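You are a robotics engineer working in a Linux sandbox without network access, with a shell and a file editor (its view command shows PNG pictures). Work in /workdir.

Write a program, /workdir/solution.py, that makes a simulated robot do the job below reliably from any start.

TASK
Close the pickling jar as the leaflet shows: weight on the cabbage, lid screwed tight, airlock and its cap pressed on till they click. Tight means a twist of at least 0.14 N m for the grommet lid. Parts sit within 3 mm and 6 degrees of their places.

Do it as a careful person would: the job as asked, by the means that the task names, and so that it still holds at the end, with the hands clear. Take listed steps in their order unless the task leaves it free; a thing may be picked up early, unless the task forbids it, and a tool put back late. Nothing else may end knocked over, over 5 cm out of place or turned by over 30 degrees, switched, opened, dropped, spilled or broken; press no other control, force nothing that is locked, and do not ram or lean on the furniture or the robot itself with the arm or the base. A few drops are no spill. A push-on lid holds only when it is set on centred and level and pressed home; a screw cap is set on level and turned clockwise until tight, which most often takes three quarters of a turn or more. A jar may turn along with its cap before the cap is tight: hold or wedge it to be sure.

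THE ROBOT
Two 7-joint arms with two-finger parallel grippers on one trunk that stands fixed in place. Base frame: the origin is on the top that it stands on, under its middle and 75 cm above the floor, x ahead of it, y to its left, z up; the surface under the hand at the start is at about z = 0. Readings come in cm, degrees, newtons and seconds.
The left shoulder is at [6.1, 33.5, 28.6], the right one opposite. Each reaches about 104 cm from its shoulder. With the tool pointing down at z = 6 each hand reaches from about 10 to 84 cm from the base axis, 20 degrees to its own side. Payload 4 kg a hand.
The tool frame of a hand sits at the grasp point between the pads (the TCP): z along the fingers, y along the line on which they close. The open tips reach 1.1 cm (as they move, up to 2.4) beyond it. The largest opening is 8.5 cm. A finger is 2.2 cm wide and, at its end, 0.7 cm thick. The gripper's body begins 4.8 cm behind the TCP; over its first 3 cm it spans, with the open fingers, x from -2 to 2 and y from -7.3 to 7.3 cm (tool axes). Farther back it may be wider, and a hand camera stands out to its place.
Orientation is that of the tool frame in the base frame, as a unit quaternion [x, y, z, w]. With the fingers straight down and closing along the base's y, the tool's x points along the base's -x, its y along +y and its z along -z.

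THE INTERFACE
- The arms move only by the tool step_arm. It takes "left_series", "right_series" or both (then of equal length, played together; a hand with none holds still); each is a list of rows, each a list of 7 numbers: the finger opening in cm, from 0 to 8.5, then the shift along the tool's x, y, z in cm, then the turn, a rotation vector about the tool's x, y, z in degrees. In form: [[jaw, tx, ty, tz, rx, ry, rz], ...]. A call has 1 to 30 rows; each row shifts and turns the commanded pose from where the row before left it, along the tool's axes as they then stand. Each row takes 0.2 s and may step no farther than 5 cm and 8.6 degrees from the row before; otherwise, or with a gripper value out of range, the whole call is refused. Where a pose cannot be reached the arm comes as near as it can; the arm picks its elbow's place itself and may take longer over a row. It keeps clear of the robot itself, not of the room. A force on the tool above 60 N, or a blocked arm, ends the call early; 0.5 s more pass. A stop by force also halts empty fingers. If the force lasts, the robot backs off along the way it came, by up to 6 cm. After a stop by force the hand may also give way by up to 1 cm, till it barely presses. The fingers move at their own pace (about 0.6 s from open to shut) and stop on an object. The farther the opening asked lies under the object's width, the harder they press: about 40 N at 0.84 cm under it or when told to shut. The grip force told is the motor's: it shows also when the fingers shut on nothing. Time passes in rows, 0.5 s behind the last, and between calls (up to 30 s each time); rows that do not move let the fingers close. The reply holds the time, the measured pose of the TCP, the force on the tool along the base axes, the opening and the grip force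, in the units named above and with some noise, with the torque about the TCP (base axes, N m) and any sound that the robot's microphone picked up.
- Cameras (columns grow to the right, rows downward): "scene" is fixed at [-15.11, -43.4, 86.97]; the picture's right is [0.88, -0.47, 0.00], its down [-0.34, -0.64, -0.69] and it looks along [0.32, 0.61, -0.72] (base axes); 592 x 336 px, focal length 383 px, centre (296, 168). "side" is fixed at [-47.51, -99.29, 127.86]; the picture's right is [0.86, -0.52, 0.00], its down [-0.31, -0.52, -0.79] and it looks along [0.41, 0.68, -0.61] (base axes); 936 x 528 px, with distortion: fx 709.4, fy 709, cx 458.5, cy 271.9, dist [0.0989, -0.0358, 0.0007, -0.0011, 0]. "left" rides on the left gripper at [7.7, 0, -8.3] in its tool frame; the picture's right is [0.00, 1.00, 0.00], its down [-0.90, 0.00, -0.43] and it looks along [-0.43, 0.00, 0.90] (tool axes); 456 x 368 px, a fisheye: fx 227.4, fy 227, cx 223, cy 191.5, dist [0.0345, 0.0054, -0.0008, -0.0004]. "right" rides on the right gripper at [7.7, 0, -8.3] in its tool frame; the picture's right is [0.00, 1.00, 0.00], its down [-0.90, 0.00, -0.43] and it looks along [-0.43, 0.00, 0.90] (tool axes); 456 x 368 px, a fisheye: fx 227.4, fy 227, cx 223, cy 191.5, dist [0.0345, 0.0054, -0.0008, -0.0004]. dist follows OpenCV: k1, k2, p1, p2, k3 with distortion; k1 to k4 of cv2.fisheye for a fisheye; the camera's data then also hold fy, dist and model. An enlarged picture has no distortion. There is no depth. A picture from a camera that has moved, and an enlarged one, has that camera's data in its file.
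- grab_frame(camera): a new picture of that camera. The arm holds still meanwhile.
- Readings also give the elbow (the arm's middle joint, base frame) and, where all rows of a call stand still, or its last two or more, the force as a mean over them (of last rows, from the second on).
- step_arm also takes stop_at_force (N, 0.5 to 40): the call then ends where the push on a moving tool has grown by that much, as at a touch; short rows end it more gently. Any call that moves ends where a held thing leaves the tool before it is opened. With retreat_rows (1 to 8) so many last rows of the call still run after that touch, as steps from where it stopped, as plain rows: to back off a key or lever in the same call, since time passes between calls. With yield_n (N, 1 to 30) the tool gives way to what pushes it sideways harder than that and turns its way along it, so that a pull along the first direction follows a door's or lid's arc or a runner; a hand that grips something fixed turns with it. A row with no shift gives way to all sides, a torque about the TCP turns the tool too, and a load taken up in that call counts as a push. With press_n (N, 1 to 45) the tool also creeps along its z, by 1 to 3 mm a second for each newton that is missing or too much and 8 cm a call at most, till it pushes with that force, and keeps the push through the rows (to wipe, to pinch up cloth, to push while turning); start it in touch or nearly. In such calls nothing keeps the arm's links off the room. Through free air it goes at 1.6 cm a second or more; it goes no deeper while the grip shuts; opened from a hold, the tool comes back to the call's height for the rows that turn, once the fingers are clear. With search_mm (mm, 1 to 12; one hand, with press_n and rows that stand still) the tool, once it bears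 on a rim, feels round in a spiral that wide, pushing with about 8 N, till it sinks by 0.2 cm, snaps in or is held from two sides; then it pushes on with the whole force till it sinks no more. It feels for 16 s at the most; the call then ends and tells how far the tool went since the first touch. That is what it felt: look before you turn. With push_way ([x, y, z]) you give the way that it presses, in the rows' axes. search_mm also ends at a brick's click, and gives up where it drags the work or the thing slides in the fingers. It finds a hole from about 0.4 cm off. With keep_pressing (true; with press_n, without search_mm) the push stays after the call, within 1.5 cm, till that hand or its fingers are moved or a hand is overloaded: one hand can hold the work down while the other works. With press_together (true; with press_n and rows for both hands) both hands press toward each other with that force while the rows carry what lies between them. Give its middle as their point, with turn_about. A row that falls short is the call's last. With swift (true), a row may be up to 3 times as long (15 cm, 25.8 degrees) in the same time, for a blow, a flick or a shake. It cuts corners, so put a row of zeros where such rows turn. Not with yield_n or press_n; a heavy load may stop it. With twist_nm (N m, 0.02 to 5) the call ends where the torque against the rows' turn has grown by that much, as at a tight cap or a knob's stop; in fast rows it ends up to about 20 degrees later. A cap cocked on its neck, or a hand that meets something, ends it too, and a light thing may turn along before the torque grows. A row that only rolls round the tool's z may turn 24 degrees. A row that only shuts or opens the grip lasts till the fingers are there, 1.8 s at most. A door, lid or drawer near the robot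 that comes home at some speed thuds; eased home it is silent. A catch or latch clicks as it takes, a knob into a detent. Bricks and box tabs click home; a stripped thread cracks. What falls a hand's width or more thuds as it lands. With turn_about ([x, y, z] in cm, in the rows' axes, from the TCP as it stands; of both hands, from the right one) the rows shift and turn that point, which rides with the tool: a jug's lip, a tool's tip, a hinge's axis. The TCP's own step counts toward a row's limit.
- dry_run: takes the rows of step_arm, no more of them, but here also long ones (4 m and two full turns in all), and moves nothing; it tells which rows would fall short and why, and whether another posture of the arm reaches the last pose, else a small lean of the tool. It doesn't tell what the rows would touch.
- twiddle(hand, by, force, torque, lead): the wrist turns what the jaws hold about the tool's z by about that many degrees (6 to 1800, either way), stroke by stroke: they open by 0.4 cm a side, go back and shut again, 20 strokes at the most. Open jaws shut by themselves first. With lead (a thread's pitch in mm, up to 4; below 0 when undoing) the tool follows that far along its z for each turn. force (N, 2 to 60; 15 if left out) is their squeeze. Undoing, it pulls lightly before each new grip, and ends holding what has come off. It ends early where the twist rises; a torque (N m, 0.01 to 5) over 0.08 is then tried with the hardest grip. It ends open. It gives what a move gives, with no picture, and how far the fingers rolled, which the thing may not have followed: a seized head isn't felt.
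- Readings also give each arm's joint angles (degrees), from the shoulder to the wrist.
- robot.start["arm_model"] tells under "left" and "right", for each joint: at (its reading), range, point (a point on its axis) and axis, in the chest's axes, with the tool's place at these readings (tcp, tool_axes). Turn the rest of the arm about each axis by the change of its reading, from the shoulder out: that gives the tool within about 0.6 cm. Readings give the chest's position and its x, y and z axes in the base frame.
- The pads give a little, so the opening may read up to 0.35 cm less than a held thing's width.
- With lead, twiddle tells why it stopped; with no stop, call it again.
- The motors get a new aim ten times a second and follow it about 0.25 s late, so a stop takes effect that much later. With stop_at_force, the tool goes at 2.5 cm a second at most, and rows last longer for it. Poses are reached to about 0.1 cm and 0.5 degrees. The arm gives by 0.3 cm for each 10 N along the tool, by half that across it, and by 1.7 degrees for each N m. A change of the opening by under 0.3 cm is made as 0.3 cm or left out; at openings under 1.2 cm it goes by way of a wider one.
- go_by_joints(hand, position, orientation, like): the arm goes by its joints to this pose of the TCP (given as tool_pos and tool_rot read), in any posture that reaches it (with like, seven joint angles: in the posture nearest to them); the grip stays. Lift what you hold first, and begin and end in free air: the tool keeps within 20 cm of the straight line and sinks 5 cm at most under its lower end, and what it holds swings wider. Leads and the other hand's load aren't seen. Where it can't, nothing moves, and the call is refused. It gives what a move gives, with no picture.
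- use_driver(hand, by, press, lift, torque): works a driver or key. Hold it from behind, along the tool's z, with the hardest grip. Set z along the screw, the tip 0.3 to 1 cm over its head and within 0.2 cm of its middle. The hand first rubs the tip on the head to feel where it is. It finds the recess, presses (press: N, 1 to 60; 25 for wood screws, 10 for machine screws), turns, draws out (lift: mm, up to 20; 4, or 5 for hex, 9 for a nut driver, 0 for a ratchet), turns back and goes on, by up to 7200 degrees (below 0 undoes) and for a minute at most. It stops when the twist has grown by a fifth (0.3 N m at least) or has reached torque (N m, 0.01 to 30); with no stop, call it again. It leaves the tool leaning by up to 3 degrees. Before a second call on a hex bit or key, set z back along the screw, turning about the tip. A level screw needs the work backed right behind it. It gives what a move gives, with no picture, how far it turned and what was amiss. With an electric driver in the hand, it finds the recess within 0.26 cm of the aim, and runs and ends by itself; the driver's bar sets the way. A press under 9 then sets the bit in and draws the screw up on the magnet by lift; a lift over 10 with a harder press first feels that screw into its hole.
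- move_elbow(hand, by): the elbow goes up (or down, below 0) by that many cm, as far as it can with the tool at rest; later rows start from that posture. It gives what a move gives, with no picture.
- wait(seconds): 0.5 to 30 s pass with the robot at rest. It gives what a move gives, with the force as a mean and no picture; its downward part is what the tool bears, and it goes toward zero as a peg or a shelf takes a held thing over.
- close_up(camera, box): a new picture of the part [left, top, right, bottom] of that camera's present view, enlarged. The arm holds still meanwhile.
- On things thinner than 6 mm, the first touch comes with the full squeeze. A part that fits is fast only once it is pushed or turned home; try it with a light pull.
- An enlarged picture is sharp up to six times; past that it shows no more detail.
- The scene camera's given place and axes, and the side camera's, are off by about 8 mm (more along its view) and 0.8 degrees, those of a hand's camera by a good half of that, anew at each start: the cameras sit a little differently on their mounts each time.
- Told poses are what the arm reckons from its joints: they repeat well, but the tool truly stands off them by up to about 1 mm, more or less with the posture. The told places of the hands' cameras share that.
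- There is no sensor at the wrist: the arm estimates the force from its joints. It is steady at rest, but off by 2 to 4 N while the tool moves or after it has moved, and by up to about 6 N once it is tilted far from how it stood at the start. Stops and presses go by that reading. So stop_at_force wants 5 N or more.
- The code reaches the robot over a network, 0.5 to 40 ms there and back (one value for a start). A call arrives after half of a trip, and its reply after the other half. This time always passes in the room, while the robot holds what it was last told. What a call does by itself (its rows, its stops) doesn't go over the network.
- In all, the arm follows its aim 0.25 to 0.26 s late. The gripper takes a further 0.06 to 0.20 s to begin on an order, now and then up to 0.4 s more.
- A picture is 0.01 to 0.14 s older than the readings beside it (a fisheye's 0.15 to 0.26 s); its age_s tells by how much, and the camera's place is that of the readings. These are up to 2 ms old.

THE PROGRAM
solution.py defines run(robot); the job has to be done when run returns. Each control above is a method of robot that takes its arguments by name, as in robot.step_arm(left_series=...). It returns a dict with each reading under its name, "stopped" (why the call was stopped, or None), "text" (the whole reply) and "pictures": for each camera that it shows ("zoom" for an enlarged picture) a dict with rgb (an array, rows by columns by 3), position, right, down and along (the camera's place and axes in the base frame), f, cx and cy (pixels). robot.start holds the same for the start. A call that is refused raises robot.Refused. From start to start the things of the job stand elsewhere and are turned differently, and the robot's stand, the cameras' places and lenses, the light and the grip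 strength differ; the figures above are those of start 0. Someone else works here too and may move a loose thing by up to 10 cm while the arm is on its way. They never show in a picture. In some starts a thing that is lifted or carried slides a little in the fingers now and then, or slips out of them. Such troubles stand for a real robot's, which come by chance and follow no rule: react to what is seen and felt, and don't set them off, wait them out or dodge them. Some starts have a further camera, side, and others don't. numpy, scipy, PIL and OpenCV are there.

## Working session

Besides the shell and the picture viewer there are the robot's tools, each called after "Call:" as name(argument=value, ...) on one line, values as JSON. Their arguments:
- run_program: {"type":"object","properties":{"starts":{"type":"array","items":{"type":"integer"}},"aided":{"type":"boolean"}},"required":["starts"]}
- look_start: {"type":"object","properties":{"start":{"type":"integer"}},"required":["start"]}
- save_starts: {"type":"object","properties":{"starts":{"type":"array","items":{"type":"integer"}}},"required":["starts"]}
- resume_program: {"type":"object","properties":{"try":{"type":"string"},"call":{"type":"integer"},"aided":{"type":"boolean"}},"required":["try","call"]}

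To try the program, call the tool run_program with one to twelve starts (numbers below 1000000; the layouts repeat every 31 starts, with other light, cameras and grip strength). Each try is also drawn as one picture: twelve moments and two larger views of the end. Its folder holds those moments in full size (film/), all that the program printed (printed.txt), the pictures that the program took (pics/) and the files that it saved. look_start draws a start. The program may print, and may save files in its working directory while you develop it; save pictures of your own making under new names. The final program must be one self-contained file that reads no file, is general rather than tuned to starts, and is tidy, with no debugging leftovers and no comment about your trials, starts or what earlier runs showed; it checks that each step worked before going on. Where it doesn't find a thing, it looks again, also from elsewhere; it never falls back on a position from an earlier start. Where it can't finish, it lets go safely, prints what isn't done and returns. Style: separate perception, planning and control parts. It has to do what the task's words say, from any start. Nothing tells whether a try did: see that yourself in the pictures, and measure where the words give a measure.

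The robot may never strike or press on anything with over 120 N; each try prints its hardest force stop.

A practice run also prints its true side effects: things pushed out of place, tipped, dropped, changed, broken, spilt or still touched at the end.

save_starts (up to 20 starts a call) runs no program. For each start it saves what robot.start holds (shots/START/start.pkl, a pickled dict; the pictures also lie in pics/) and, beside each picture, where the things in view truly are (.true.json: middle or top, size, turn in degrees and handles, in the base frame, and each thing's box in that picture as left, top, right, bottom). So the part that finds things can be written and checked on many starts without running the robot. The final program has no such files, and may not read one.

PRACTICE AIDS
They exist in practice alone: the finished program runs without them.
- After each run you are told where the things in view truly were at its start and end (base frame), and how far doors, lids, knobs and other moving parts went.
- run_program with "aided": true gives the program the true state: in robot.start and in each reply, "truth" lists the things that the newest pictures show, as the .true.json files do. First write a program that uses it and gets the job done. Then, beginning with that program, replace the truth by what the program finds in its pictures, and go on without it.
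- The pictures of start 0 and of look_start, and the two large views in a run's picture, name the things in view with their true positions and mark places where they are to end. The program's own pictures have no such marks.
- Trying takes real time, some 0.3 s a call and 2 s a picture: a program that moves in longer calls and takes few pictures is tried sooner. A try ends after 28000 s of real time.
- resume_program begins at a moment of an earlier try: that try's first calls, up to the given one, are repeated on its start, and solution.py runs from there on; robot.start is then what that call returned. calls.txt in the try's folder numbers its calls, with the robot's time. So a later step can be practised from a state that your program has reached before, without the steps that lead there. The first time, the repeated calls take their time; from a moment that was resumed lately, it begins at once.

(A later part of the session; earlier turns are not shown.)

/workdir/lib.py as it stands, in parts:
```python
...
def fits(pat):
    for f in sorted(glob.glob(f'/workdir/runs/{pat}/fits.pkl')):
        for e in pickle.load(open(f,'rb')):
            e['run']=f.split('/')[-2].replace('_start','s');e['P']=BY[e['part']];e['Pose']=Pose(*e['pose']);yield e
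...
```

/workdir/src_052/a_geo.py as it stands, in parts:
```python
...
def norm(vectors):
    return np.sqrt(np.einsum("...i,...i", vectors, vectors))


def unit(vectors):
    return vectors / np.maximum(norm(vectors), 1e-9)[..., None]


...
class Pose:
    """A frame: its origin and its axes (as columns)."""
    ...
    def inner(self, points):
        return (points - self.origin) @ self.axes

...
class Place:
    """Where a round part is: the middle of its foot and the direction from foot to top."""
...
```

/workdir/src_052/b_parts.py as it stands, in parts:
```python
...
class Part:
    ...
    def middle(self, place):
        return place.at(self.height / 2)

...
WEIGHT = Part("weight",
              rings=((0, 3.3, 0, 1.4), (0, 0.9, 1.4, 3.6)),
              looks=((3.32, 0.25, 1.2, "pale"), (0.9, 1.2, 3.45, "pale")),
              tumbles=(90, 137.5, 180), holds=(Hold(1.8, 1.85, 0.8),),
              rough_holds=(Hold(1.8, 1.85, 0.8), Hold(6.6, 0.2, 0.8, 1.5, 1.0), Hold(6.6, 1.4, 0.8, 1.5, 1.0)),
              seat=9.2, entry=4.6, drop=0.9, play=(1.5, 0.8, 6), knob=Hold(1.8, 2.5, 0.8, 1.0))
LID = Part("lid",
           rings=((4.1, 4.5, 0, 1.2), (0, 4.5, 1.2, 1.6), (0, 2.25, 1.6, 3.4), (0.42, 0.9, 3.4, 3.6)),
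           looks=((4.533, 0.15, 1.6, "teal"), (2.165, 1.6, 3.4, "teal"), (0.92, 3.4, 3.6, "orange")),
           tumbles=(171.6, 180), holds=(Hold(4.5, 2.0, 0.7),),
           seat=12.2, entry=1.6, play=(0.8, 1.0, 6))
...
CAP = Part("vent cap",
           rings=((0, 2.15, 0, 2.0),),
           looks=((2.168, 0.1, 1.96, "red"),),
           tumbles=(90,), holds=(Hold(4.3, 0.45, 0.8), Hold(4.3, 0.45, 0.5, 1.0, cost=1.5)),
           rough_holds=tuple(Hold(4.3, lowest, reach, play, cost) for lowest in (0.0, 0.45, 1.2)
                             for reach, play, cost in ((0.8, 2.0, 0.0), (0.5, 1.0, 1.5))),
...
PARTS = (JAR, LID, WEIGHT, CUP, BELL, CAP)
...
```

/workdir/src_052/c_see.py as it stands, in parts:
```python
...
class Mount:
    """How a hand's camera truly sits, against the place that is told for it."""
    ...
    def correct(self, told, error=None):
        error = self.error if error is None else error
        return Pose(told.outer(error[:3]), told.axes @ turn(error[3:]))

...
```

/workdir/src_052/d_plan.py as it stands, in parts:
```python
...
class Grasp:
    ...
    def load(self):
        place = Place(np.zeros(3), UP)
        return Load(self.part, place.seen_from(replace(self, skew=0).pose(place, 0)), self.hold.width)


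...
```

```bash
cd /workdir; cat src/c_see.py
```

```text
# ======================================================================================
# Perception
# ======================================================================================

CONTRAST = 0.1      # the step in tint that counts as a clear edge


class View:
    """One picture, with the camera that took it."""

    def __init__(self, picture, mount):
        axes = np.array([picture["right"], picture["down"], picture["along"]], float).T
        self.told = Pose(np.array(picture["position"], float), Rotation.from_matrix(axes).as_matrix())
        self.mount = mount
        self.focal = np.array([picture["f"], picture.get("fy", picture["f"])])
        self.centre = np.array([picture["cx"], picture["cy"]]) - 0.5
        self.lens = [*picture["dist"][::-1], 1.0] if picture.get("model") == "fisheye" else None
        self.rgb = np.asarray(picture["rgb"], np.float32)
        self.size = np.array(self.rgb.shape[1::-1])
        self.maps = {}

    @property
    def camera(self):
        return self.mount.correct(self.told)

    def project(self, points):
        local = self.camera.inner(points)
        if self.lens is None:
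            return local[..., :2] / np.maximum(local[..., 2:], 1e-3) * self.focal + self.centre
        off_axis = np.arctan2(norm(local[..., :2]), local[..., 2])
        bent = off_axis * np.polyval(self.lens, off_axis ** 2)
        return unit(local[..., :2]) * bent[..., None] * self.focal + self.centre

    def shows(self, points):
        pixels = self.project(points)
        inside = np.all((pixels > 3) & (pixels < self.size - 4), axis=-1)
        return inside if self.lens is None else inside & (norm(pixels - self.centre) < 235)

    def pixels_per_cm(self, point):
        depth = norm(point - self.camera.origin) if self.lens else self.camera.inner(point)[2]
        return self.focal[0] / max(depth, 1.0)

    def tint(self, name, blur):
        """A map that is high where the picture has a tint."""
        blur = round(max(blur, 0.8), 1)
        if (name, blur) not in self.maps:
            red, green, blue = cv2.split(cv2.GaussianBlur(self.rgb, (0, 0), blur) + 6)
            top = np.maximum(red, np.maximum(green, blue))
            warm, sunny, light = (red - green) / top, (green - blue) / top, np.log(top / 260)
            self.maps[name, blur] = {
                "pale": lambda: 0.3 * light - np.hypot(warm, sunny),
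                "teal": lambda: -0.6 * warm,
                "yellow": lambda: 0.7 * sunny - 0.2 * np.abs(warm),
                "red": lambda: 0.6 * warm - 1.3 * np.abs(sunny),
                "purple": lambda: 0.4 * warm - sunny,
                "orange": lambda: 0.4 * (warm + sunny),
                "tan": lambda: -np.clip(warm, 0, 0.45) - np.clip(0.1 - sunny, 0, 0.1),
                "shade": lambda: 0.5 * np.log(green / 260)}[name]()
        return self.maps[name, blur]

    def read(self, name, pixels, blur):
        flat = pixels.reshape(len(pixels), -1, 2).astype(np.float32)
        values = cv2.remap(self.tint(name, blur), flat, None, cv2.INTER_LINEAR, borderMode=cv2.BORDER_REPLICATE)
        return values.reshape(pixels.shape[:-1])


class Mount:
    """How a hand's camera truly sits, against the place that is told for it."""

    def __init__(self):
        self.error = np.zeros(6)
        self.known = False

    def correct(self, told, error=None):
        error = self.error if error is None else error
        return Pose(told.outer(error[:3]), told.axes @ turn(error[3:]))

    def calibrate(self, sightings, height, slack):
        """From (told camera pose, one point in the camera's frame) pairs and that point's height.

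        Returns by how much each sighting is missed.
        """
        def misses(guess):
            miss = np.array([self.correct(told, guess[:6]).inner(guess[6:]) - seen for told, seen in sightings])
            rays = unit(np.array([seen for _, seen in sightings]))
            return miss - 0.6 * rays * np.sum(miss * rays, axis=1, keepdims=True)

        def residuals(guess):
            return np.concatenate([misses(guess).ravel() / 0.05, guess[:6] / 0.4, [(guess[8] - height) / slack]])

        told, seen = sightings[0]
        guess = least_squares(residuals, [*self.error, *self.correct(told).outer(seen)], loss="soft_l1").x
        self.error = guess[:6]
        return norm(misses(guess))


def entry_depth(place, cylinders, eye, rays, shrink=0.0):
    """How far unit rays from the eye run before they enter one of a part's cylinders."""
    frame = Pose(place.foot, basis(place.axis))
    start, way = frame.inner(eye), rays @ frame.axes + 1e-9
    flat, mixed = norm(way[:, :2]) ** 2, way[:, :2] @ start[:2]
    depth = np.full(len(rays), np.inf)
    for radius, bottom, top, *_ in cylinders:
        root = mixed ** 2 - flat * (start[:2] @ start[:2] - (radius - shrink) ** 2)
        half = np.sqrt(np.maximum(root, 0))
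        ends = (np.array([[bottom + shrink], [top - shrink]]) - start[2]) / way[:, 2]
        enter = np.maximum((-mixed - half) / flat, ends.min(axis=0))
        leave = np.minimum((-mixed + half) / flat, ends.max(axis=0))
        depth = np.minimum(depth, np.where((root > 0) & (enter < leave), enter, np.inf))
    return depth


@dataclass(frozen=True, eq=False)
class Edges:
    """Points on the edges of a part as a camera sees them. Normals point out of the tint."""
    points: np.ndarray
    normals: np.ndarray
    tints: np.ndarray


def visible_edges(part, place, eye, covered):
    """The outlines of a part's tints, its inner edges (tint "shade") and its marks (tint "line")."""
    points, normals, tints = [], [], []
    for radius, bottom, top, tint in part.looks:
        count = int(16 + 16 * radius)
        rims = np.vstack([place.circle(radius, bottom, count), place.circle(radius, top, count)])
        tangents = np.cross(place.axis, rims - place.foot)
        spots, ways = [rims], [tangents]
        distance, level = place.polar(eye)
        if distance > radius:
            toward = (eye - place.at(level)) / distance
            heights = np.arange(bottom + 0.15, top, 0.25)[:, None]
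            for side in (-1, 1):
                spoke = toward * radius / distance + side * np.cross(place.axis, toward) * np.sqrt(1 - (radius / distance) ** 2)
                spots.append(place.at(heights) + radius * spoke)
                ways.append(np.tile(place.axis, (len(heights), 1)))
        spots, ways = np.vstack(spots), unit(np.vstack(ways))
        rays = unit(spots - eye)
        across = np.cross(rays, ways)
        shown = (norm(across) > 0.3) & (entry_depth(place, part.looks, eye, rays, 0.01) > norm(spots - eye) - 0.1)
        across = unit(across)
        alike = [look for look in part.looks if look[3] == tint]
        plus, minus = (np.isfinite(entry_depth(place, alike, eye, unit(spots + sign * 0.12 * across - eye)))
                       for sign in (1, -1))
        inner = plus & minus & (place.polar(spots)[1] > bottom + 0.01) & (part is not JAR)
        shown &= (plus != minus) | inner
        points.append(spots[shown])
        normals.append(np.where(plus[:, None], -across, across)[shown])
        tints.append(np.where(inner, "shade", tint)[shown])
    for radius, height in part.marks:
        spots = place.circle(radius, height, 72)
        spokes, rays = unit(spots - place.at(height)), unit(spots - eye)
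        shown = np.sum(spokes * rays, axis=1) < -0.25
        points.append(spots[shown])
        normals.append(unit(np.cross(rays, np.cross(place.axis, spokes)))[shown])
        tints.append(np.full(shown.sum(), "line"))
    points, normals, tints = np.vstack(points), np.vstack(normals), np.concatenate(tints)
    free = ~covered(points)
    return Edges(points[free], normals[free], tints[free])


@dataclass(frozen=True, eq=False)
class Guess:
    """A place to begin a fit from, and how far the part may be off it along the given axes."""
    place: Place
    axes: np.ndarray
    shift: tuple
    swing: tuple


@dataclass(frozen=True, eq=False)
class Fit:
    place: Place
    quality: float      # the share of the outline that the picture bears out
    score: float        # the same, with inner edges and the sharpness of the match counted in
    view: View          # None if the part was out of view

    def shows(self, part):
        """Whether the match is good enough to take it for that part; glass has weak edges."""
        return self.quality > (0.4 if part is JAR else 0.7)

    @property
    def sure(self):
        return self.quality > 0.88


class Fitter:
    """Fits the outline of a part to one picture.

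    Against a cluttered background any change in brightness counts as an edge of a pale part.
    """

    def __init__(self, view, part, covered, cluttered=False):
        self.view, self.part, self.cluttered = view, part, cluttered
        self.covered = lambda points: covered(points) | ~view.shows(points)
        self.eye = view.camera.origin

    def steps(self, edges, offsets, span, shifts=np.zeros((1, 2))):
        """How clear the edge is at each point, at offsets along its normal or for shifts in pixels."""
        view, spots = self.view, edges.points[:, None] + offsets[:, None] * edges.normals[:, None]
        blur = 0.4 * span * view.pixels_per_cm(edges.points.mean(axis=0))
        inner, outer = (view.project(spots + sign * span * edges.normals[:, None]) + shifts for sign in (-1, 1))
        drops = np.zeros(inner.shape[:2])
        for tint in set(edges.tints):
            rows = edges.tints == tint
            read = partial(view.read, blur=blur)
            within, without = inner[rows], outer[rows]
            if tint == "line":
                drops[rows] = np.minimum(read("shade", within), read("shade", without)) - read("shade", (within + without) / 2)
            elif tint != "shade":
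                drops[rows] = read(tint, within) - read(tint, without)
            if tint == "shade" or (tint == "pale" and self.cluttered):
                drops[rows] = np.maximum(drops[rows], np.abs(read("shade", within) - read("shade", without)))
        return drops / CONTRAST

    def slide(self, guess, reach):
        """The guess moved along its first two axes to where its outline fits best, with a score."""
        edges = visible_edges(self.part, guess.place, self.eye, self.covered)
        rows = edges.tints != "shade"
        if rows.sum() < 12:
            return -1.0, guess
        edges = Edges(edges.points[rows], edges.normals[rows], edges.tints[rows])
        ticks = np.arange(-reach, reach + 0.01, 0.25)
        moves = np.array(list(itertools.product(ticks, ticks))) @ guess.axes[:, :2].T
        middle = self.part.middle(guess.place)
        shifts = self.view.project(middle + moves) - self.view.project(middle)
        scores = np.tanh(self.steps(edges, np.zeros(1), 0.25, shifts) / 1.5).mean(axis=0)
        best = np.argmax(scores - 0.03 * norm(moves) / max(reach, 1))
        return scores[best], replace(guess, place=Place(guess.place.foot + moves[best], guess.place.axis))

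    def refine(self, guess):
        """Draw the outline onto the nearest edges, held back by what the guess allows."""
        part, place = self.part, guess.place
        grain = max(0.06, 1.6 / self.view.pixels_per_cm(part.middle(place)))
        stiffness = np.zeros((6, 6))
        stiffness[:3, :3] = guess.axes.T / np.array(guess.shift)[:, None]
        stiffness[3:, 3:] = guess.axes.T / np.radians(guess.swing)[:, None]
        for window in (0.6, 0.5, 0.35, 0.25, 0.2, 0.15, 0.15):
            edges = visible_edges(part, place, self.eye, self.covered)
            outline = edges.tints != "shade"
            if outline.sum() < 12:
                return Fit(place, 0.0, 0.0, None)
            offsets = np.linspace(-window, window, 25)
            drops = self.steps(edges, offsets, max(grain, window / 4))
            summits = drops >= cv2.dilate(drops, np.ones((1, 5), np.uint8))
            liked = summits * np.tanh(np.maximum(drops, 0)) * np.exp(-0.5 * (offsets / (0.7 * window)) ** 2)
            peak = np.abs(offsets - offsets[liked.argmax(axis=1)][:, None]) <= 1.5 * grain
            height = np.where(peak, drops, 0).max(axis=1)
            crest = np.maximum(np.where(peak, drops, 0) - 0.6 * height[:, None], 0) + 1e-9
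            found = crest @ offsets / crest.sum(axis=1)
            strength = np.clip(height, 0, 1)
            middle = part.middle(place)
            slopes = np.hstack([edges.normals, np.cross(edges.points - middle, edges.normals)])
            strayed = np.concatenate([middle - part.middle(guess.place), np.cross(guess.place.axis, place.axis)])
            change = np.zeros(6)
            for spread in (window, window / 2, window / 4):
                weights = strength * np.where(outline, 1, 0.3) / (1 + ((found - slopes @ change) / spread) ** 2)
                weights = np.sqrt(weights / len(weights)) / 0.012
                change = np.linalg.lstsq(np.vstack([slopes * weights[:, None], stiffness]),
                                         np.concatenate([found * weights, -stiffness @ strayed]), rcond=None)[0]
            axis = turn(np.degrees(change[3:])) @ place.axis
            place = Place(middle + change[:3] - axis * part.height / 2, axis)
        miss = np.abs(found - slopes @ change)
        clear = np.clip(2 * height, 0, 1)
        sharp = clear * np.exp(-0.5 * (miss / 0.05) ** 2)
        return Fit(place, (clear * (miss < 0.11))[outline].mean(),
                   np.average(sharp, weights=np.where(outline, 1, 0.5)), self.view)

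    def best(self, guesses, reach):
        slid = sorted((self.slide(guess, reach) for guess in guesses), key=lambda entry: -entry[0])
        return max((self.refine(guess) for _, guess in slid[:4]), key=lambda fit: fit.score)

    def right_way_up(self, place):
        """The cap has the same outline both ways up; its open end is the one that shows an inner rim."""
        flipped = Place(place.at(CAP.height), -place.axis)
        near, far = (place, flipped) if (self.eye - CAP.middle(place)) @ place.axis < 0 else (flipped, place)
        rim = near.circle(CAP_BORE, 0, 48)
        rim = rim[~self.covered(rim)]
        if len(rim) < 8:
            return place
        normals = unit(np.cross(rim - self.eye, np.cross(near.axis, rim - near.foot)))
        steps = self.steps(Edges(rim, normals, np.full(len(rim), "shade")), np.linspace(-0.1, 0.1, 9), 0.07)
        return near if np.percentile(steps.max(axis=1), 30) > 1.2 else far


def resting_guesses(bench, part, spot, slack):
    """The usual and the odd ways in which a part can rest over a spot; slack is the doubt in height."""
    def guess(axis, floor, swing, doubt=slack):
        return Guess(part.resting(np.array([*spot[:2], floor]), axis), np.eye(3), (3, 3, doubt), swing)

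    def level(tilts):
        return [guess(turn(azimuth * UP) @ turn(tilt * LEFT) @ UP, floor, (3, 3, 30) if tilt % 180 else (0.5, 0.5, 1))
                for floor in floors for tilt in tilts for azimuth in range(0, 360, 15 if tilt % 180 else 360)]

    local = bench.board.inner(spot)[:2]
    outside = np.abs(local) - BOARD_HALF
    floors = [floor for floor, possible in ((BOARD_TOP, outside.max() < 1.5), (0.0, outside.max() > -0.5)) if possible]
    usual, side = level(part.rests), np.argmax(outside)
    if part is not JAR and -1 < outside[side] < part.extent:    # it may hang over the board's edge
        outward = bench.board.axes[:, side] * np.sign(local[side])
        if 90 in part.rests:
            usual += [guess(unit(turn(azimuth * UP) @ outward - 0.25 * UP) * sign, 0.0, (8, 8, 30), 0.5)
                      for sign in (1, -1) for azimuth in range(-60, 61, 20)]
        else:
            tilt = np.arcsin(BOARD_TOP / (part.radius + 0.6))
            usual.append(guess(np.cos(tilt) * UP + np.sin(tilt) * outward, 0.0, (4, 4, 1), 0.3))
    return usual, level(part.tumbles)


def bench_map(view, tint, height, step):
    """A tint as seen from above on a level plane, with the grid points and which of them are in view."""
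    xs, ys = np.arange(-8, 62, step), np.arange(-90, 70, step)
    grid = np.stack(np.broadcast_arrays(xs[:, None], ys, height), axis=-1)
    pixels = view.project(grid)
    return view.read(tint, pixels, 0.8), grid, view.shows(grid) & (pixels[..., 1] < 225)


def find_board(view):
    """The best match of the board's rectangle in a picture from above: score and pose."""
    step = 0.25
    tan, grid, shown = bench_map(view, "tan", BOARD_TOP, step)
    slopes = [np.clip(cv2.Sobel(cv2.GaussianBlur(tan, (0, 0), 1.2), -1, *order) / 0.25, -1, 1) * shown
              for order in ((0, 1), (1, 0))]
    share = np.linspace(-0.95, 0.95, 30)
    rim = [(np.roll([sign, along], side) * BOARD_HALF, side, sign)
           for side in (0, 1) for sign in (-1, 1) for along in share]
    margin = 120
    padded = np.pad(slopes, ((0, 0), (margin, margin), (margin, margin)))
    best = (-1.0, None)
    for yaw in np.arange(-12, 12.1, 0.5):
        axes, total = turn(yaw * UP), np.zeros(tan.shape, np.float32)
        for point, side, sign in rim:
            row, column = margin + np.round(axes[:2, :2] @ point / step).astype(int)
            total -= sign * padded[side, row:row + tan.shape[0], column:column + tan.shape[1]]
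        cell = np.unravel_index(total.argmax(), total.shape)
        if total[cell] / len(rim) > best[0]:
            best = (total[cell] / len(rim), Pose(grid[cell] * [1, 1, 0], axes))
    return best


def find_blobs(view, bench, part, count):
    """Spots on the bench where a patch of a part's tint and size stands out."""
    radius, bottom, top, tint = part.looks[0]
    step = 0.4
    height = BOARD_TOP + (top - 2 if part is JAR else min(radius, top / 2 + 0.3))
    values, grid, shown = bench_map(view, tint, height, step)

    def disc(size):
        return cv2.getStructuringElement(cv2.MORPH_ELLIPSE, (2 * int(size / step) + 1,) * 2)

    values = cv2.morphologyEx(cv2.GaussianBlur(values, (0, 0), 0.7), cv2.MORPH_CLOSE, disc(0.4 * radius))
    patches = cv2.morphologyEx(values, cv2.MORPH_OPEN, disc(0.62 * min(radius, 0.6 * part.height)))
    patches = cv2.GaussianBlur(patches - cv2.morphologyEx(patches, cv2.MORPH_OPEN, disc(radius + 1.6)), (0, 0), 0.5 * radius / step)
    points = grid.reshape(-1, 3)
    patches[~shown | (bench.fixture_distance(points * [1, 1, 0] + 2 * UP) < 0).reshape(shown.shape)] = 0
    peaks = np.flatnonzero((patches == cv2.dilate(patches, disc(2.5))) & (patches > 0.03))
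    return points[peaks[np.argsort(-patches.ravel()[peaks])][:count]]


class Eye:
    """The camera on one hand: measures parts on the bench, on the jar and in the fingers."""

    def __init__(self, robot, hand, bench):
        self.robot, self.hand, self.bench = robot, hand, bench
        self.mount = Mount()
        self.whole = View(robot.start["pictures"][hand.side], self.mount)

    def overview(self):
        self.hand.rest()
        return View(self.robot.grab_frame(camera=self.hand.side)["pictures"][self.hand.side], self.mount)

    def close_up(self, centre, radius):
        """An enlarged picture of what lies within a radius of a point; None if that is out of view."""
        self.hand.rest()
        whole, pose = self.whole, self.hand.pose
        whole.told = Pose(pose.outer(CAMERA.origin), pose.axes @ CAMERA.axes)
        if not whole.shows(centre):
            return None
        pixels = whole.project(Place(centre, unit(centre - whole.camera.origin)).circle(1.1 * radius, 0, 12))
        middle, half = (pixels.max(axis=0) + pixels.min(axis=0)) / 2, max(np.ptp(pixels, axis=0).max() / 2, 32)
        box = np.clip([middle - half, middle + half], 0, whole.size).astype(int)
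        return View(self.robot.close_up(camera=self.hand.side, box=box.ravel().tolist())["pictures"]["zoom"], self.mount)

    def fitter(self, view, part, cluttered=False):
        """A fitter that leaves out what the fingers and the other parts hide."""
        hand, eye = self.hand, view.camera.origin
        pose, load = hand.pose, hand.load
        others = [(other, place) for other, place in self.bench.places.items()
                  if other is not part and other is not (load and load.part)]

        def covered(points):
            hidden = is_hidden(pose.inner(eye), pose.inner(points), hand.width, None if load and load.part is part else load)
            for other, place in others:
                if (part, other) not in ((WEIGHT, JAR), (BELL, CUP)) or place.polar(points)[0].min() > other.radius:
                    hidden |= entry_depth(place, other.looks, eye, unit(points - eye), -0.1) < norm(points - eye) - 0.4
            return hidden

        return Fitter(view, part, covered, cluttered)

    def measure(self, part, guesses, reach, odd_guesses=()):
        """The best fit within reach of the guesses; the odd ones count only where they fit clearly better."""
        view = self.close_up(part.middle(guesses[0].place), part.extent + reach + 0.5)
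        if view is None:
            return Fit(guesses[0].place, 0.0, 0.0, None)
        fitter = self.fitter(view, part)
        fit = fitter.best(guesses, reach)
        if odd_guesses and not fit.sure:
            odd = fitter.best(odd_guesses, reach)
            fit = odd if odd.quality > max(0.8, fit.quality + 0.1) else fit
        return replace(fit, place=fitter.right_way_up(fit.place)) if part is CAP else fit

    def resting(self, part, spot, reach=2.5):
        """A part that rests on the bench within reach of a spot."""
        usual, odd = resting_guesses(self.bench, part, spot, 0.04 if self.mount.known else 0.5)
        return self.measure(part, usual, reach, odd if self.mount.known else ())

    def near(self, part, place, slack, swing=0.7, reach=1.5):
        """A part that stands near a place; slack and swing are the doubts in its height and its tilt."""
        return self.measure(part, [Guess(place, np.eye(3), (3, 3, slack), (swing, swing, 1))], reach)

    def on_jar(self, part, expected):
        """A part that should be at a place on the jar, but may have stuck higher up or askew."""
        fit = self.near(part, expected, 0.05, 4 if part is BELL else 0.7)
        if fit.quality > 0.8 and part.sits(fit.place, self.bench.places[JAR]):
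            return fit
        axes = [UP, *(unit(UP + 0.35 * heading(azimuth)) for azimuth in range(0, 360, 60))]
        guesses = [Guess(Place(expected.at(height + part.height / 2) - axis * part.height / 2, axis),
                         np.eye(3), (3, 3, 0.7), (10, 10, 1))
                   for height in np.linspace(0, part.entry, 3) for axis in axes]
        return max(fit, self.measure(part, guesses, 3.0), key=lambda entry: entry.score)

    def search(self, view, part):
        """The best fit of a part among the likely spots of an overview, or None."""
        fits = []
        for spot in find_blobs(view, self.bench, part, 5):
            if all(other is part or other.distance(place, spot[None]) > 0 for other, place in self.bench.places.items()):
                fit = self.resting(part, spot)
                if fit.shows(part) and self.in_plain_sight(part, fit):
                    fits.append(fit)
                    if fit.quality > (0.6 if part is JAR else 0.9):
                        break
        return max(fits, key=lambda fit: fit.quality, default=None)

    def in_plain_sight(self, part, fit):
        """Whether a match is neither a drawing on the leaflet nor a mere glimpse."""
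        hidden = self.fitter(fit.view, part).covered(part.skin(fit.place))
        return hidden.mean() < 0.6 and self.bench.fixture_distance(part.middle(fit.place)[None])[0] > -0.3

    def held(self):
        """The part in the fingers, which may have slid or swung between the pads."""
        self.hand.rest()
        pose, load = self.hand.pose, self.hand.load
        place, axes = load.place.carried_by(pose), pose.axes[:, [0, 2, 1]]
        view = self.close_up(load.part.middle(place), load.part.extent + 1.5)
        fitter = self.fitter(view, load.part, True)
        fit = fitter.refine(Guess(place, axes, (0.25, 0.25, 0.04), (1, 1, 3)))
        if norm(load.part.middle(fit.place) - load.part.middle(place)) < 0.3:   # no slide: the grip tells more
            fit = fitter.refine(Guess(place, axes, (0.07, 0.07, 0.04), (1, 1, 3)))
        if not fit.sure or fit.score < 0.8:
            pivot, guesses = pose.outer((0, 0, tip_reach(load.width) - 0.8)), []
            for swing in (0, 7, -7, 15, -15, 25, -25):
                rotation = turn(swing * pose.axes[:, 1])
                swung = Place(pivot + rotation @ (place.foot - pivot), rotation @ place.axis)
                guesses.append(Guess(swung, axes, (1, 1, 0.04), (2, 2, 10)))
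            other = fitter.best(guesses, 1.5)
            fit = other if other.score > fit.score + 0.06 else fit
        return fit
```

```bash
cd /workdir; for r in runs/052_start* runs/035_start*; do echo "$r $(grep calib $r/log.txt | head -1 | cut -c18-120)"; grep "fit see" $r/log.txt | awk '$1>100' | grep " r \[" | head -6 | sed 's/.*fit see \([a-z]*\).*err \(\[[^]]*\]\).*/\1\2/' | tr -s ' ' | tr '\n' ' '; echo;  grep "fit see jar" $r/log.txt | awk '$1>115' | sed 's/.*err \[\([^]]*\)\].*/\1/' | awk '{printf "%.2f ", sqrt($1*$1+$2*$2)}'; echo; done
```

```text
runs/052_start100  calib [-0.15  0.32 -0.93 -0.02 -0.05 -0.22] [0.02 0.01 0.01 0.01 0.04]
weight[-0.04 -0.02 -0.01] jar[-0.04 -0.17 0.02] jar[ 0.05 -0.01 0.03] jar[-0.01 -0.02 0.02] weight[ 0.04 -0.06 0.02] lid[-0. -0.05 -0. ] 
0.17 0.05 0.02 0.15 0.02 
runs/052_start101  calib [ 0.02  0.02  0.5  -0.23 -0.35 -0.16] [0.03 0.03 0.01 0.01 0.02]
jar[-0.05 -0.12 0.02] weight[-0.09 -0.04 0. ] jar[ 0.04 -0.1 0.03] jar[-0.06 -0.01 0.04] jar[-0.04 -0.09 0.02] weight[-0.02 -0.12 0.04] 
0.11 0.06 0.10 0.05 0.17 
runs/052_start102  calib [ 0.24  0.25  1.05 -0.53 -0.22 -0.05] [0.01 0.02 0.02 0.06 0.04]
lid[-1.08 0.62 0.19] jar[-0.03 0.16 0.02] lid[-0. 0.2 0. ] weight[-0.04 0.12 -0. ] airlock[-0.07 0.27 0.05] float[-0.03 0.13 0. ] 
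0.16 0.05 0.09 0.01 0.06 0.05 0.02 
runs/052_start103  calib [ 0.12 -0.22 -0.7   0.22  0.1   0.01] [0.02 0.01 0.02 0.02 0.02]
jar[-0.03 -0.08 0.01] lid[ 0.04 -0.04 -0. ] weight[ 0.07 -0.06 -0. ] airlock[ 21.39 -40.73 -1.05] airlock[-0.11 -0.1 0.05] float[ 0.1 -0.1 0. ] 
0.10 0.10 0.03 0.09 0.13 0.04 
runs/052_start104  calib [-0.34  0.11 -0.49  0.02  0.05 -0.05] [0.02 0.02 0.02 0.   0.03]
lid[-0.4 -0.21 -0.46] lid[ 0.24 -0.22 -0.49] lid[ 0.07 0.32 -0.5 ] lid[ 0.48 -0.18 -0.37] jar[-0.09 0.06 0.02] lid[-0.04 -0.03 -0. ] 
0.11 0.04 0.05 0.10 0.04 0.09 0.09 
runs/052_start106  calib [ 0.07  0.21 -0.9   0.19  0.11  0.04] [0.01 0.02 0.02 0.02 0.04]
lid[-0.01 -0.37 -0.89] lid[ 0.11 -0.18 -0.93] lid[ 0.6 -0.48 -0.63] jar[-0.08 -0.1 0.02] lid[-0.07 -0.14 -0. ] weight[ 0.02 -0.17 -0. ] 
0.13 0.10 0.11 0.02 0.09 0.11 0.01 
runs/052_start110  calib [ 0.18 -0.09 -0.59  0.11 -0.22  0.11] [0.03 0.04 0.04 0.04 0.1 ]
lid[ 0.22 -0.51 -0.28] jar[0.07 0.1 0.02] lid[ 0.17 0.05 -0. ] weight[ 0.06 0.02 -0. ] airlock[ 0.18 0.34 -0.46] float[ 0.15 0.08 -0. ] 
0.12 0.13 0.20 0.14 0.14 0.16 0.13 0.19 0.14 
runs/052_start95  calib [-0.52 -0.05 -0.06  0.19 -0.19 -0.36] [0.02 0.02 0.02 0.01 0.03]
jar[-0.04 -0.05 0.02] weight[-0.05 -0.01 -0. ] jar[-0. -0.07 0.03] jar[-0.04 0.05 0.04] jar[-0.03 -0.05 0.02] weight[ 0.02 -0.05 0.03] 
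0.07 0.06 0.06 0.13 0.10 
runs/052_start96  calib [-0.3  -0.12 -0.2   0.12 -0.24  0.08] [0.   0.02 0.02 0.02 0.01]
jar[ 0.02 -0.04 0.02] weight[-0.02 0.02 0. ] lid[0.01 0.02 0. ] weight[ 0.05 0. -0. ] airlock[ 0.01 -0.04 0.04] float[ 0.05 -0.02 0. ] 
0.14 0.07 0.03 0.06 0.05 
runs/052_start97  calib [-0.78 -0.4   0.87 -0.17  0.32  0.15] [0.05 0.04 0.03 0.02 0.03]
lid[0.25 0.87 0.68] jar[-0.07 0.03 0.02] lid[ 0.01 0.09 -0. ] weight[-0.01 0.03 -0. ] airlock[-19.59 12.36 -1.05] airlock[-16.63 14.13 -1.05] 
0.08 0.08 0.02 0.02 0.04 0.06 0.06 
runs/052_start98  calib [ 0.23 -0.15  0.07  0.16  0.02 -1.02] [0.03 0.07 0.03 0.07 0.08]
jar[ 0.29 -0.28 0.02] lid[ 0.1 -0.22 -0. ] weight[ 0.6 -0.34 0. ] airlock[ 0.12 -0.51 0.04] float[ 0.69 -0.53 0. ] vent[ 0.72 -0.47 0. ] 
0.23 0.27 0.09 0.17 0.33 0.21 
runs/052_start99  calib [ 0.16 -0.05  0.72 -0.24  0.15 -0.08] [0.02 0.02 0.04 0.02 0.03]
lid[-0.47 0.53 0.29] jar[-0.04 0.11 0.02] lid[ -8.74 -34.42 -0. ] lid[ -8.23 -25.24 -0. ] lid[0.12 0.12 0. ] weight[-0. -0.06 -0. ] 
0.03 0.06 0.09 0.05 0.11 0.11 
runs/035_start65  calib [-0.27 -0.28 -0.56  0.08  0.08 -0.34] [0.02 0.04 0.02 0.03 0.02]
jar[-0.09 -0.11 0.01] weight[-0.09 -0.05 -0. ] jar[ 0.01 -0.11 0.03] jar[-0.04 -0.01 0.04] jar[-0.09 -0.11 0.02] weight[-0.04 -0.07 0.03] 
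0.11 0.04 0.14 0.09 0.12 
runs/035_start67  calib [ 0.34  0.2  -0.2  -0.08  0.03  0.15] [0.01 0.04 0.02 0.02 0.03]
jar[0.04 0.02 0.02] lid[ 0.04 -0.04 -0. ] weight[ 0.08 -0.04 0. ] airlock[-0.03 -0.05 0.05] float[ 0.08 -0.03 0. ] vent[ 0.07 -0.04 0. ] 
0.08 0.16 0.09 0.06 0.03 0.10 
runs/035_start68  calib [ 0.25 -0.27  0.27  0.16 -0.02  0.2 ] [0.04 0.02 0.02 0.03 0.05]
lid[-0.27 -0.09 0.38] jar[-0.05 0.01 0.02] lid[-0.02 -0.01 -0. ] weight[-0.04 -0.07 0. ] airlock[ 26.93 -28.29 -1.05] airlock[ 26.92 -24.74 -1.05] 
0.05 0.09 0.07 0.06 0.16 0.03 
runs/035_start69  calib [-0.04  0.07 -0.39 -0.02 -0.21  0.44] [0.   0.01 0.03 0.03 0.04]
jar[ 0.03 -0.21 0.03] jar[ 0.03 -0.05 0.03] jar[-0.03 -0.1 0.02] weight[-0.06 -0.11 0.04] lid[ 0.02 -0.14 -0. ] jar[-0.15 -0.19 0.03] 
0.10 0.24 0.07 
runs/035_start70  calib [-0.02  0.01  0.87  0.01 -0.28  0.04] [0.02 0.01 0.02 0.02 0.02]
weight[-0.03 0.03 -0. ] jar[-0.09 -0.01 0.03] jar[-0.03 0.07 0.04] jar[-0. -0.04 0.02] weight[0. 0. 0.03] lid[ 0. -0. -0.] 
0.09 0.08 0.04 0.06 0.09 
runs/035_start71  calib [-0.25 -0.2   0.03 -0.04 -0.25  0.12] [0.03 0.05 0.02 0.04 0.05]
lid[0.22 0.35 0. ] lid[0.25 0.19 0.16] jar[0.04 0.01 0.02] lid[ 0.02 0. -0. ] weight[ 0.08 -0.03 -0. ] airlock[-13.5 2.6 2.7] 
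0.04 0.01 0.09 0.08 0.06 0.03 0.08 
runs/035_start72  calib [ 0.4  -0.07 -0.39  0.1  -0.14 -0.14] [0.01 0.01 0.02 0.01 0.01]
jar[-0.18 -0.24 0.01] lid[-0.16 -0.19 -0. ] weight[-0.09 -0.21 -0. ] airlock[ 21.24 -41.6 -1.05] airlock[ 21.19 -37.11 -1.05] airlock[-0.33 -0.24 0.04] 
0.26 0.19 0.17 0.21 0.21 0.17 
runs/035_start73  calib [ 0.17 -0.19 -0.36  0.53  0.21  0.05] [0.02 0.02 0.   0.04 0.03]
lid[ 0.05 -0.62 0.09] jar[ 0. -0.03 0.02] lid[ 0.04 -0.13 0. ] weight[-0.03 -0.15 0. ] airlock[ 31.37 -42.6 1.15] airlock[ 0.23 -0.33 0.6 ] 
0.05 0.09 0.11 0.12 0.16 0.12 
runs/035_start74  calib [ 0.64 -0.03 -0.08  0.21  0.08  0.49] [0.02 0.03 0.02 0.02 0.04]
jar[ 0. -0. 0.02] weight[ 0.01 0.02 -0.01] jar[-0. -0.04 0.03] jar[ 0.12 -0.01 0.04] jar[ 0.04 -0.02 0.02] weight[0.05 0.01 0.03] 
0.04 0.12 0.04 0.12 0.07 
runs/035_start75  calib [ 0.02  0.39 -0.6   0.09  0.43 -0.35] [0.01 0.02 0.01 0.03 0.03]
jar[-0.08 -0.11 0.02] weight[-0.1 -0.07 0. ] jar[-0. -0.11 0.03] jar[-0.07 -0.01 0.04] jar[-0.07 -0.1 0.02] weight[-0.07 -0.08 0.04] 
0.11 0.07 0.12 0.22 0.13 
runs/035_start76  calib [-0.09 -0.18 -0.05 -0.34 -0.24  0.23] [0.02 0.03 0.03 0.02 0.03]
lid[ 0.08 0.25 -0.07] lid[0.08 0.11 0.02] jar[-0.07 0.07 0.02] lid[-0.02 0.09 -0. ] weight[ 0.03 0.09 -0. ] airlock[ 29.5 -15.79 -1.05] 
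0.10 0.05 0.11 0.03 0.02 0.02 0.05 
runs/035_start77  calib [-0.22  0.1  -0.57  0.32 -0.02 -0.32] [0.02 0.02 0.02 0.04 0.04]
weight[ 0.03 -0.01 -0. ] jar[-0.05 -0.03 0.03] jar[0.03 0.07 0.04] jar[0. 0. 0.02] weight[-0.02 0.04 0.03] lid[ 0.04 0.01 -0. ] 
0.06 0.08 0.00 0.06 0.08 
```

```bash
cd /workdir; cat lib.py | head -40; cat > t22.py <<'EOF'
from lib import *
import glob,pickle
BY={p.name:p for p in PARTS}
D=[]
for r in sorted(glob.glob('runs/052_start*')+glob.glob('runs/035_start*')+glob.glob('runs/041_start*')):
    K=pickle.load(open(r+'/fits.pkl','rb'))
    for side in ('right','left'):
        rows=[];cal=[];final=None
        for e in K:
            if e['side']!=side or e['tag']!='see' or e['truth'] is None: continue
            p=BY[e['part']];m=Mount();m.error=e['error'];told=Pose(*e['told']);mid=p.middle(Place(*e['fit'][:2]));tr=np.array(e['truth']['centre'],float)
            if e['known']: final=e['error']
            if p in (LID,WEIGHT,CAP) and e['fit'][2]>.93 and norm(mid-tr)<1.6:
                rows.append((told,m.correct(told).inner(mid),tr,e['known']))
                if not e['known'] and p is LID: cal.append((told,m.correct(told).inner(mid),tr))
        if final is None or len(rows)<8: continue
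        D.append((r[5:],side,rows,cal[-5:] if side=='left' else cal[1:],final))
pickle.dump([(a,b,[(t.origin,t.axes,s,tr,k) for t,s,tr,k in c],[(t.origin,t.axes,s,tr) for t,s,tr in d],f) for a,b,c,d,f in D],open('v/cal.pkl','wb'))
for r,side,rows,cal,final in D:
    m=Mount()
    def miss(x):
        mi=np.array([m.correct(t,x).inner(tr)-s for t,s,tr,k in rows]);ra=unit(np.array([s for t,s,tr,k in rows]));w=np.array([1 if k else .6 for *_,k in rows])[:,None]
        return mi-w*ra*np.sum(mi*ra,axis=1,keepdims=True)
    x=least_squares(lambda x:np.r_[miss(x).ravel()/.05,x/1],np.zeros(6),loss='soft_l1').x
    print(r,side[0],len(rows),len(cal),'true',x.round(2),'cal-true',(final-x).round(2),'rms %.2f %.2f'%(np.sqrt((miss(x)**2).sum(1).mean()),np.sqrt((miss(final)**2).sum(1).mean())))
EOF
python3 t22.py
```

```text
import os
os.environ['OMP_NUM_THREADS']=os.environ['OPENBLAS_NUM_THREADS']='1'
exec(compile(''.join(open('/workdir/src/'+f).read() for f in('a_geo.py','b_parts.py','c_see.py','d_plan.py')),'all','exec'))
from dview import load
from mont import mont
import time,sys,pickle,re
np.set_printoptions(precision=2,suppress=True,linewidth=170)
NAMES={JAR:'pickling jar',WEIGHT:'pickle weight',LID:'grommet lid',CUP:'airlock cup',BELL:'float bell',CAP:'vent cap'}
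BYNAME={n:p for p,n in NAMES.items()}
nothing=lambda p:np.zeros(len(p),bool)
def draw(view,part,place,covered=nothing,size=456):
    e=visible_edges(part,place,view.camera.origin,covered);im=view.rgb[...,::-1].astype(np.uint8).copy()
    for p,t in zip(view.project(e.points),e.tints): cv2.circle(im,(int(p[0]*16),int(p[1]*16)),18,(255,0,0) if t=='shade' else (0,255,0),-1,cv2.LINE_AA,4)
    return im
import glob
BY={p.name:p for p in PARTS}
def fits(pat):
    for f in sorted(glob.glob(f'/workdir/runs/{pat}/fits.pkl')):
        for e in pickle.load(open(f,'rb')):
            e['run']=f.split('/')[-2].replace('_start','s');e['P']=BY[e['part']];e['Pose']=Pose(*e['pose']);yield e
def view_of(e,error=None):
    m=Mount();m.error=e['error'] if error is None else error;m.known=e['known'];o,A=e['told']
    return View(dict(rgb=cv2.imdecode(e['rgb'],1),position=o,right=A[:,0],down=A[:,1],along=A[:,2],f=e['focal'][0],fy=e['focal'][1],cx=e['centre'][0]+.5,cy=e['centre'][1]+.5),m)
class FakeHand:
    def __init__(s,e):
        s.side=e['side'];s.pose=e['Pose'];s.width=e['width'];l=e['load'];s.load=l and Load(BY[l[0]],Place(l[1],l[2]),l[3])
def eye_of(e,error=None):
    E=Eye.__new__(Eye);E.hand=FakeHand(e);E.bench=Bench();E.bench.board=Pose(*e['board']);E.bench.places={BY[n]:Place(*q) for n,q in e['places'].items()}
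    v=view_of(e,error);E.mount=v.mount;E.close_up=lambda *a:v;return E
035_start65 r 26 5 true [-0.42 -0.38 -0.57 -0.    0.43 -0.27] cal-true [ 0.15  0.09  0.01  0.09 -0.35 -0.07] rms 0.09 0.13
035_start67 r 27 5 true [ 0.3   0.23 -0.19  0.01  0.1   0.24] cal-true [ 0.05 -0.03 -0.01 -0.08 -0.07 -0.09] rms 0.05 0.06
035_start68 r 30 5 true [ 0.17 -0.32  0.26  0.06  0.12  0.2 ] cal-true [ 0.09  0.05  0.01  0.09 -0.14  0.01] rms 0.06 0.07
035_start69 r 29 5 true [-0.16 -0.14 -0.39 -0.36  0.03  0.66] cal-true [ 0.12  0.21 -0.    0.33 -0.24 -0.22] rms 0.09 0.13
035_start70 r 24 5 true [ 0.06 -0.01  0.86 -0.06 -0.45 -0.04] cal-true [-0.08  0.02  0.01  0.07  0.16  0.08] rms 0.05 0.07
035_start70 l 10 5 true [ 0.48  0.43 -0.24 -0.05 -0.25  0.55] cal-true [-0.12  0.01 -0.02  0.26  0.2  -0.22] rms 0.15 0.17
035_start71 r 26 5 true [-0.27 -0.21  0.02 -0.04 -0.24  0.16] cal-true [ 0.02  0.01  0.   -0.   -0.01 -0.04] rms 0.08 0.08
035_start71 l 8 5 true [-0.23 -0.42 -0.22  0.34  0.35  0.52] cal-true [ 0.1  -0.05  0.04 -0.07 -0.13 -0.24] rms 0.04 0.06
035_start72 r 29 5 true [ 0.2  -0.33 -0.39 -0.32  0.31 -0.12] cal-true [ 0.2   0.26 -0.    0.42 -0.46 -0.03] rms 0.14 0.19
035_start73 r 34 5 true [ 0.06 -0.19 -0.36  0.54  0.48  0.01] cal-true [ 0.11  0.01 -0.   -0.02 -0.28  0.03] rms 0.06 0.08
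035_start74 r 55 5 true [ 0.68 -0.   -0.06  0.26 -0.    0.36] cal-true [-0.04 -0.03 -0.01 -0.05  0.09  0.12] rms 0.06 0.06
035_start75 r 26 5 true [-0.08  0.18 -0.59 -0.31  0.73 -0.3 ] cal-true [ 0.1   0.21 -0.01  0.4  -0.3  -0.05] rms 0.09 0.14
035_start76 r 35 5 true [-0.05 -0.19 -0.08 -0.39 -0.37  0.3 ] cal-true [-0.04  0.01  0.03  0.05  0.13 -0.07] rms 0.04 0.05
035_start77 r 28 5 true [-0.21  0.16 -0.54  0.48 -0.03 -0.35] cal-true [-0.01 -0.06 -0.03 -0.16  0.    0.03] rms 0.04 0.06
041_start78 r 21 5 true [ 0.56  0.12 -0.02 -0.18  0.43 -0.28] cal-true [ 0.01  0.04  0.01  0.1  -0.07  0.19] rms 0.06 0.08
041_start80 r 25 5 true [-0.17  0.25  0.8   0.02 -0.03  0.27] cal-true [ 0.11  0.05  0.01  0.05 -0.2  -0.13] rms 0.06 0.09
041_start81 r 16 5 true [-0.01 -0.62  0.38 -0.2   0.19 -0.07] cal-true [ 0.08  0.13  0.05  0.27 -0.14 -0.2 ] rms 0.08 0.12
041_start93 r 16 5 true [-0.49  0.07 -0.32  0.06  0.33  0.07] cal-true [ 0.13  0.14  0.02  0.14 -0.41 -0.2 ] rms 0.13 0.23
041_start94 r 25 5 true [-0.12  0.27 -0.8   0.23  0.6  -0.31] cal-true [ 0.18 -0.02 -0.03 -0.1  -0.35  0.02] rms 0.09 0.13
052_start100 r 29 5 true [-0.26  0.25 -0.9  -0.12  0.22 -0.34] cal-true [ 0.11  0.06 -0.03  0.09 -0.27  0.12] rms 0.05 0.08
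052_start101 r 27 5 true [-0.04 -0.18  0.47 -0.58 -0.23 -0.2 ] cal-true [ 0.06  0.2   0.03  0.35 -0.12  0.04] rms 0.09 0.12
052_start101 l 11 5 true [-0.21 -0.09 -0.19  0.6   0.18 -0.29] cal-true [-0.1  -0.02  0.05 -0.03  0.15  0.22] rms 0.06 0.07
052_start102 r 23 5 true [ 0.34  0.22  1.02 -0.61 -0.45 -0.22] cal-true [-0.1   0.03  0.03  0.08  0.23  0.17] rms 0.08 0.12
052_start102 l 8 5 true [-0.41  0.04 -0.01 -0.12  0.44  0.02] cal-true [ 0.08 -0.02  0.06  0.02 -0.06 -0.21] rms 0.07 0.08
052_start103 r 28 5 true [ 0.04 -0.18 -0.64  0.32  0.22  0.11] cal-true [ 0.07 -0.04 -0.06 -0.1  -0.13 -0.1 ] rms 0.05 0.07
052_start104 r 28 5 true [-0.4   0.05 -0.47 -0.12  0.25 -0.26] cal-true [ 0.06  0.06 -0.02  0.14 -0.2   0.21] rms 0.04 0.08
052_start106 r 36 5 true [-0.07  0.11 -0.87  0.03  0.38  0.24] cal-true [ 0.14  0.11 -0.02  0.16 -0.26 -0.21] rms 0.06 0.11
052_start110 r 31 5 true [ 0.28  0.04 -0.54  0.42 -0.35 -0.06] cal-true [-0.1  -0.13 -0.05 -0.31  0.13  0.18] rms 0.13 0.15
052_start110 l 8 5 true [-0.11 -0.32 -0.2  -0.08  0.26 -0.45] cal-true [ 0.01  0.01  0.03  0.1   0.02 -0.06] rms 0.06 0.07
052_start95 r 30 5 true [-0.49 -0.03 -0.03  0.27 -0.23 -0.27] cal-true [-0.03 -0.02 -0.03 -0.08  0.04 -0.09] rms 0.06 0.06
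052_start96 r 37 5 true [-0.3  -0.1  -0.15  0.19 -0.25  0.19] cal-true [ 0.   -0.02 -0.05 -0.07  0.02 -0.11] rms 0.04 0.05
052_start97 r 27 5 true [-0.75 -0.42  0.82 -0.23  0.28  0.06] cal-true [-0.03  0.01  0.05  0.07  0.04  0.09] rms 0.08 0.09
052_start98 r 29 5 true [0.1  0.09 0.12 0.8  0.15 0.16] cal-true [ 0.13 -0.24 -0.05 -0.64 -0.13 -1.17] rms 0.18 0.34
052_start99 r 25 5 true [ 0.15 -0.06  0.7  -0.3   0.31 -0.61] cal-true [ 0.01  0.01  0.02  0.06 -0.16  0.53] rms 0.07 0.10
```

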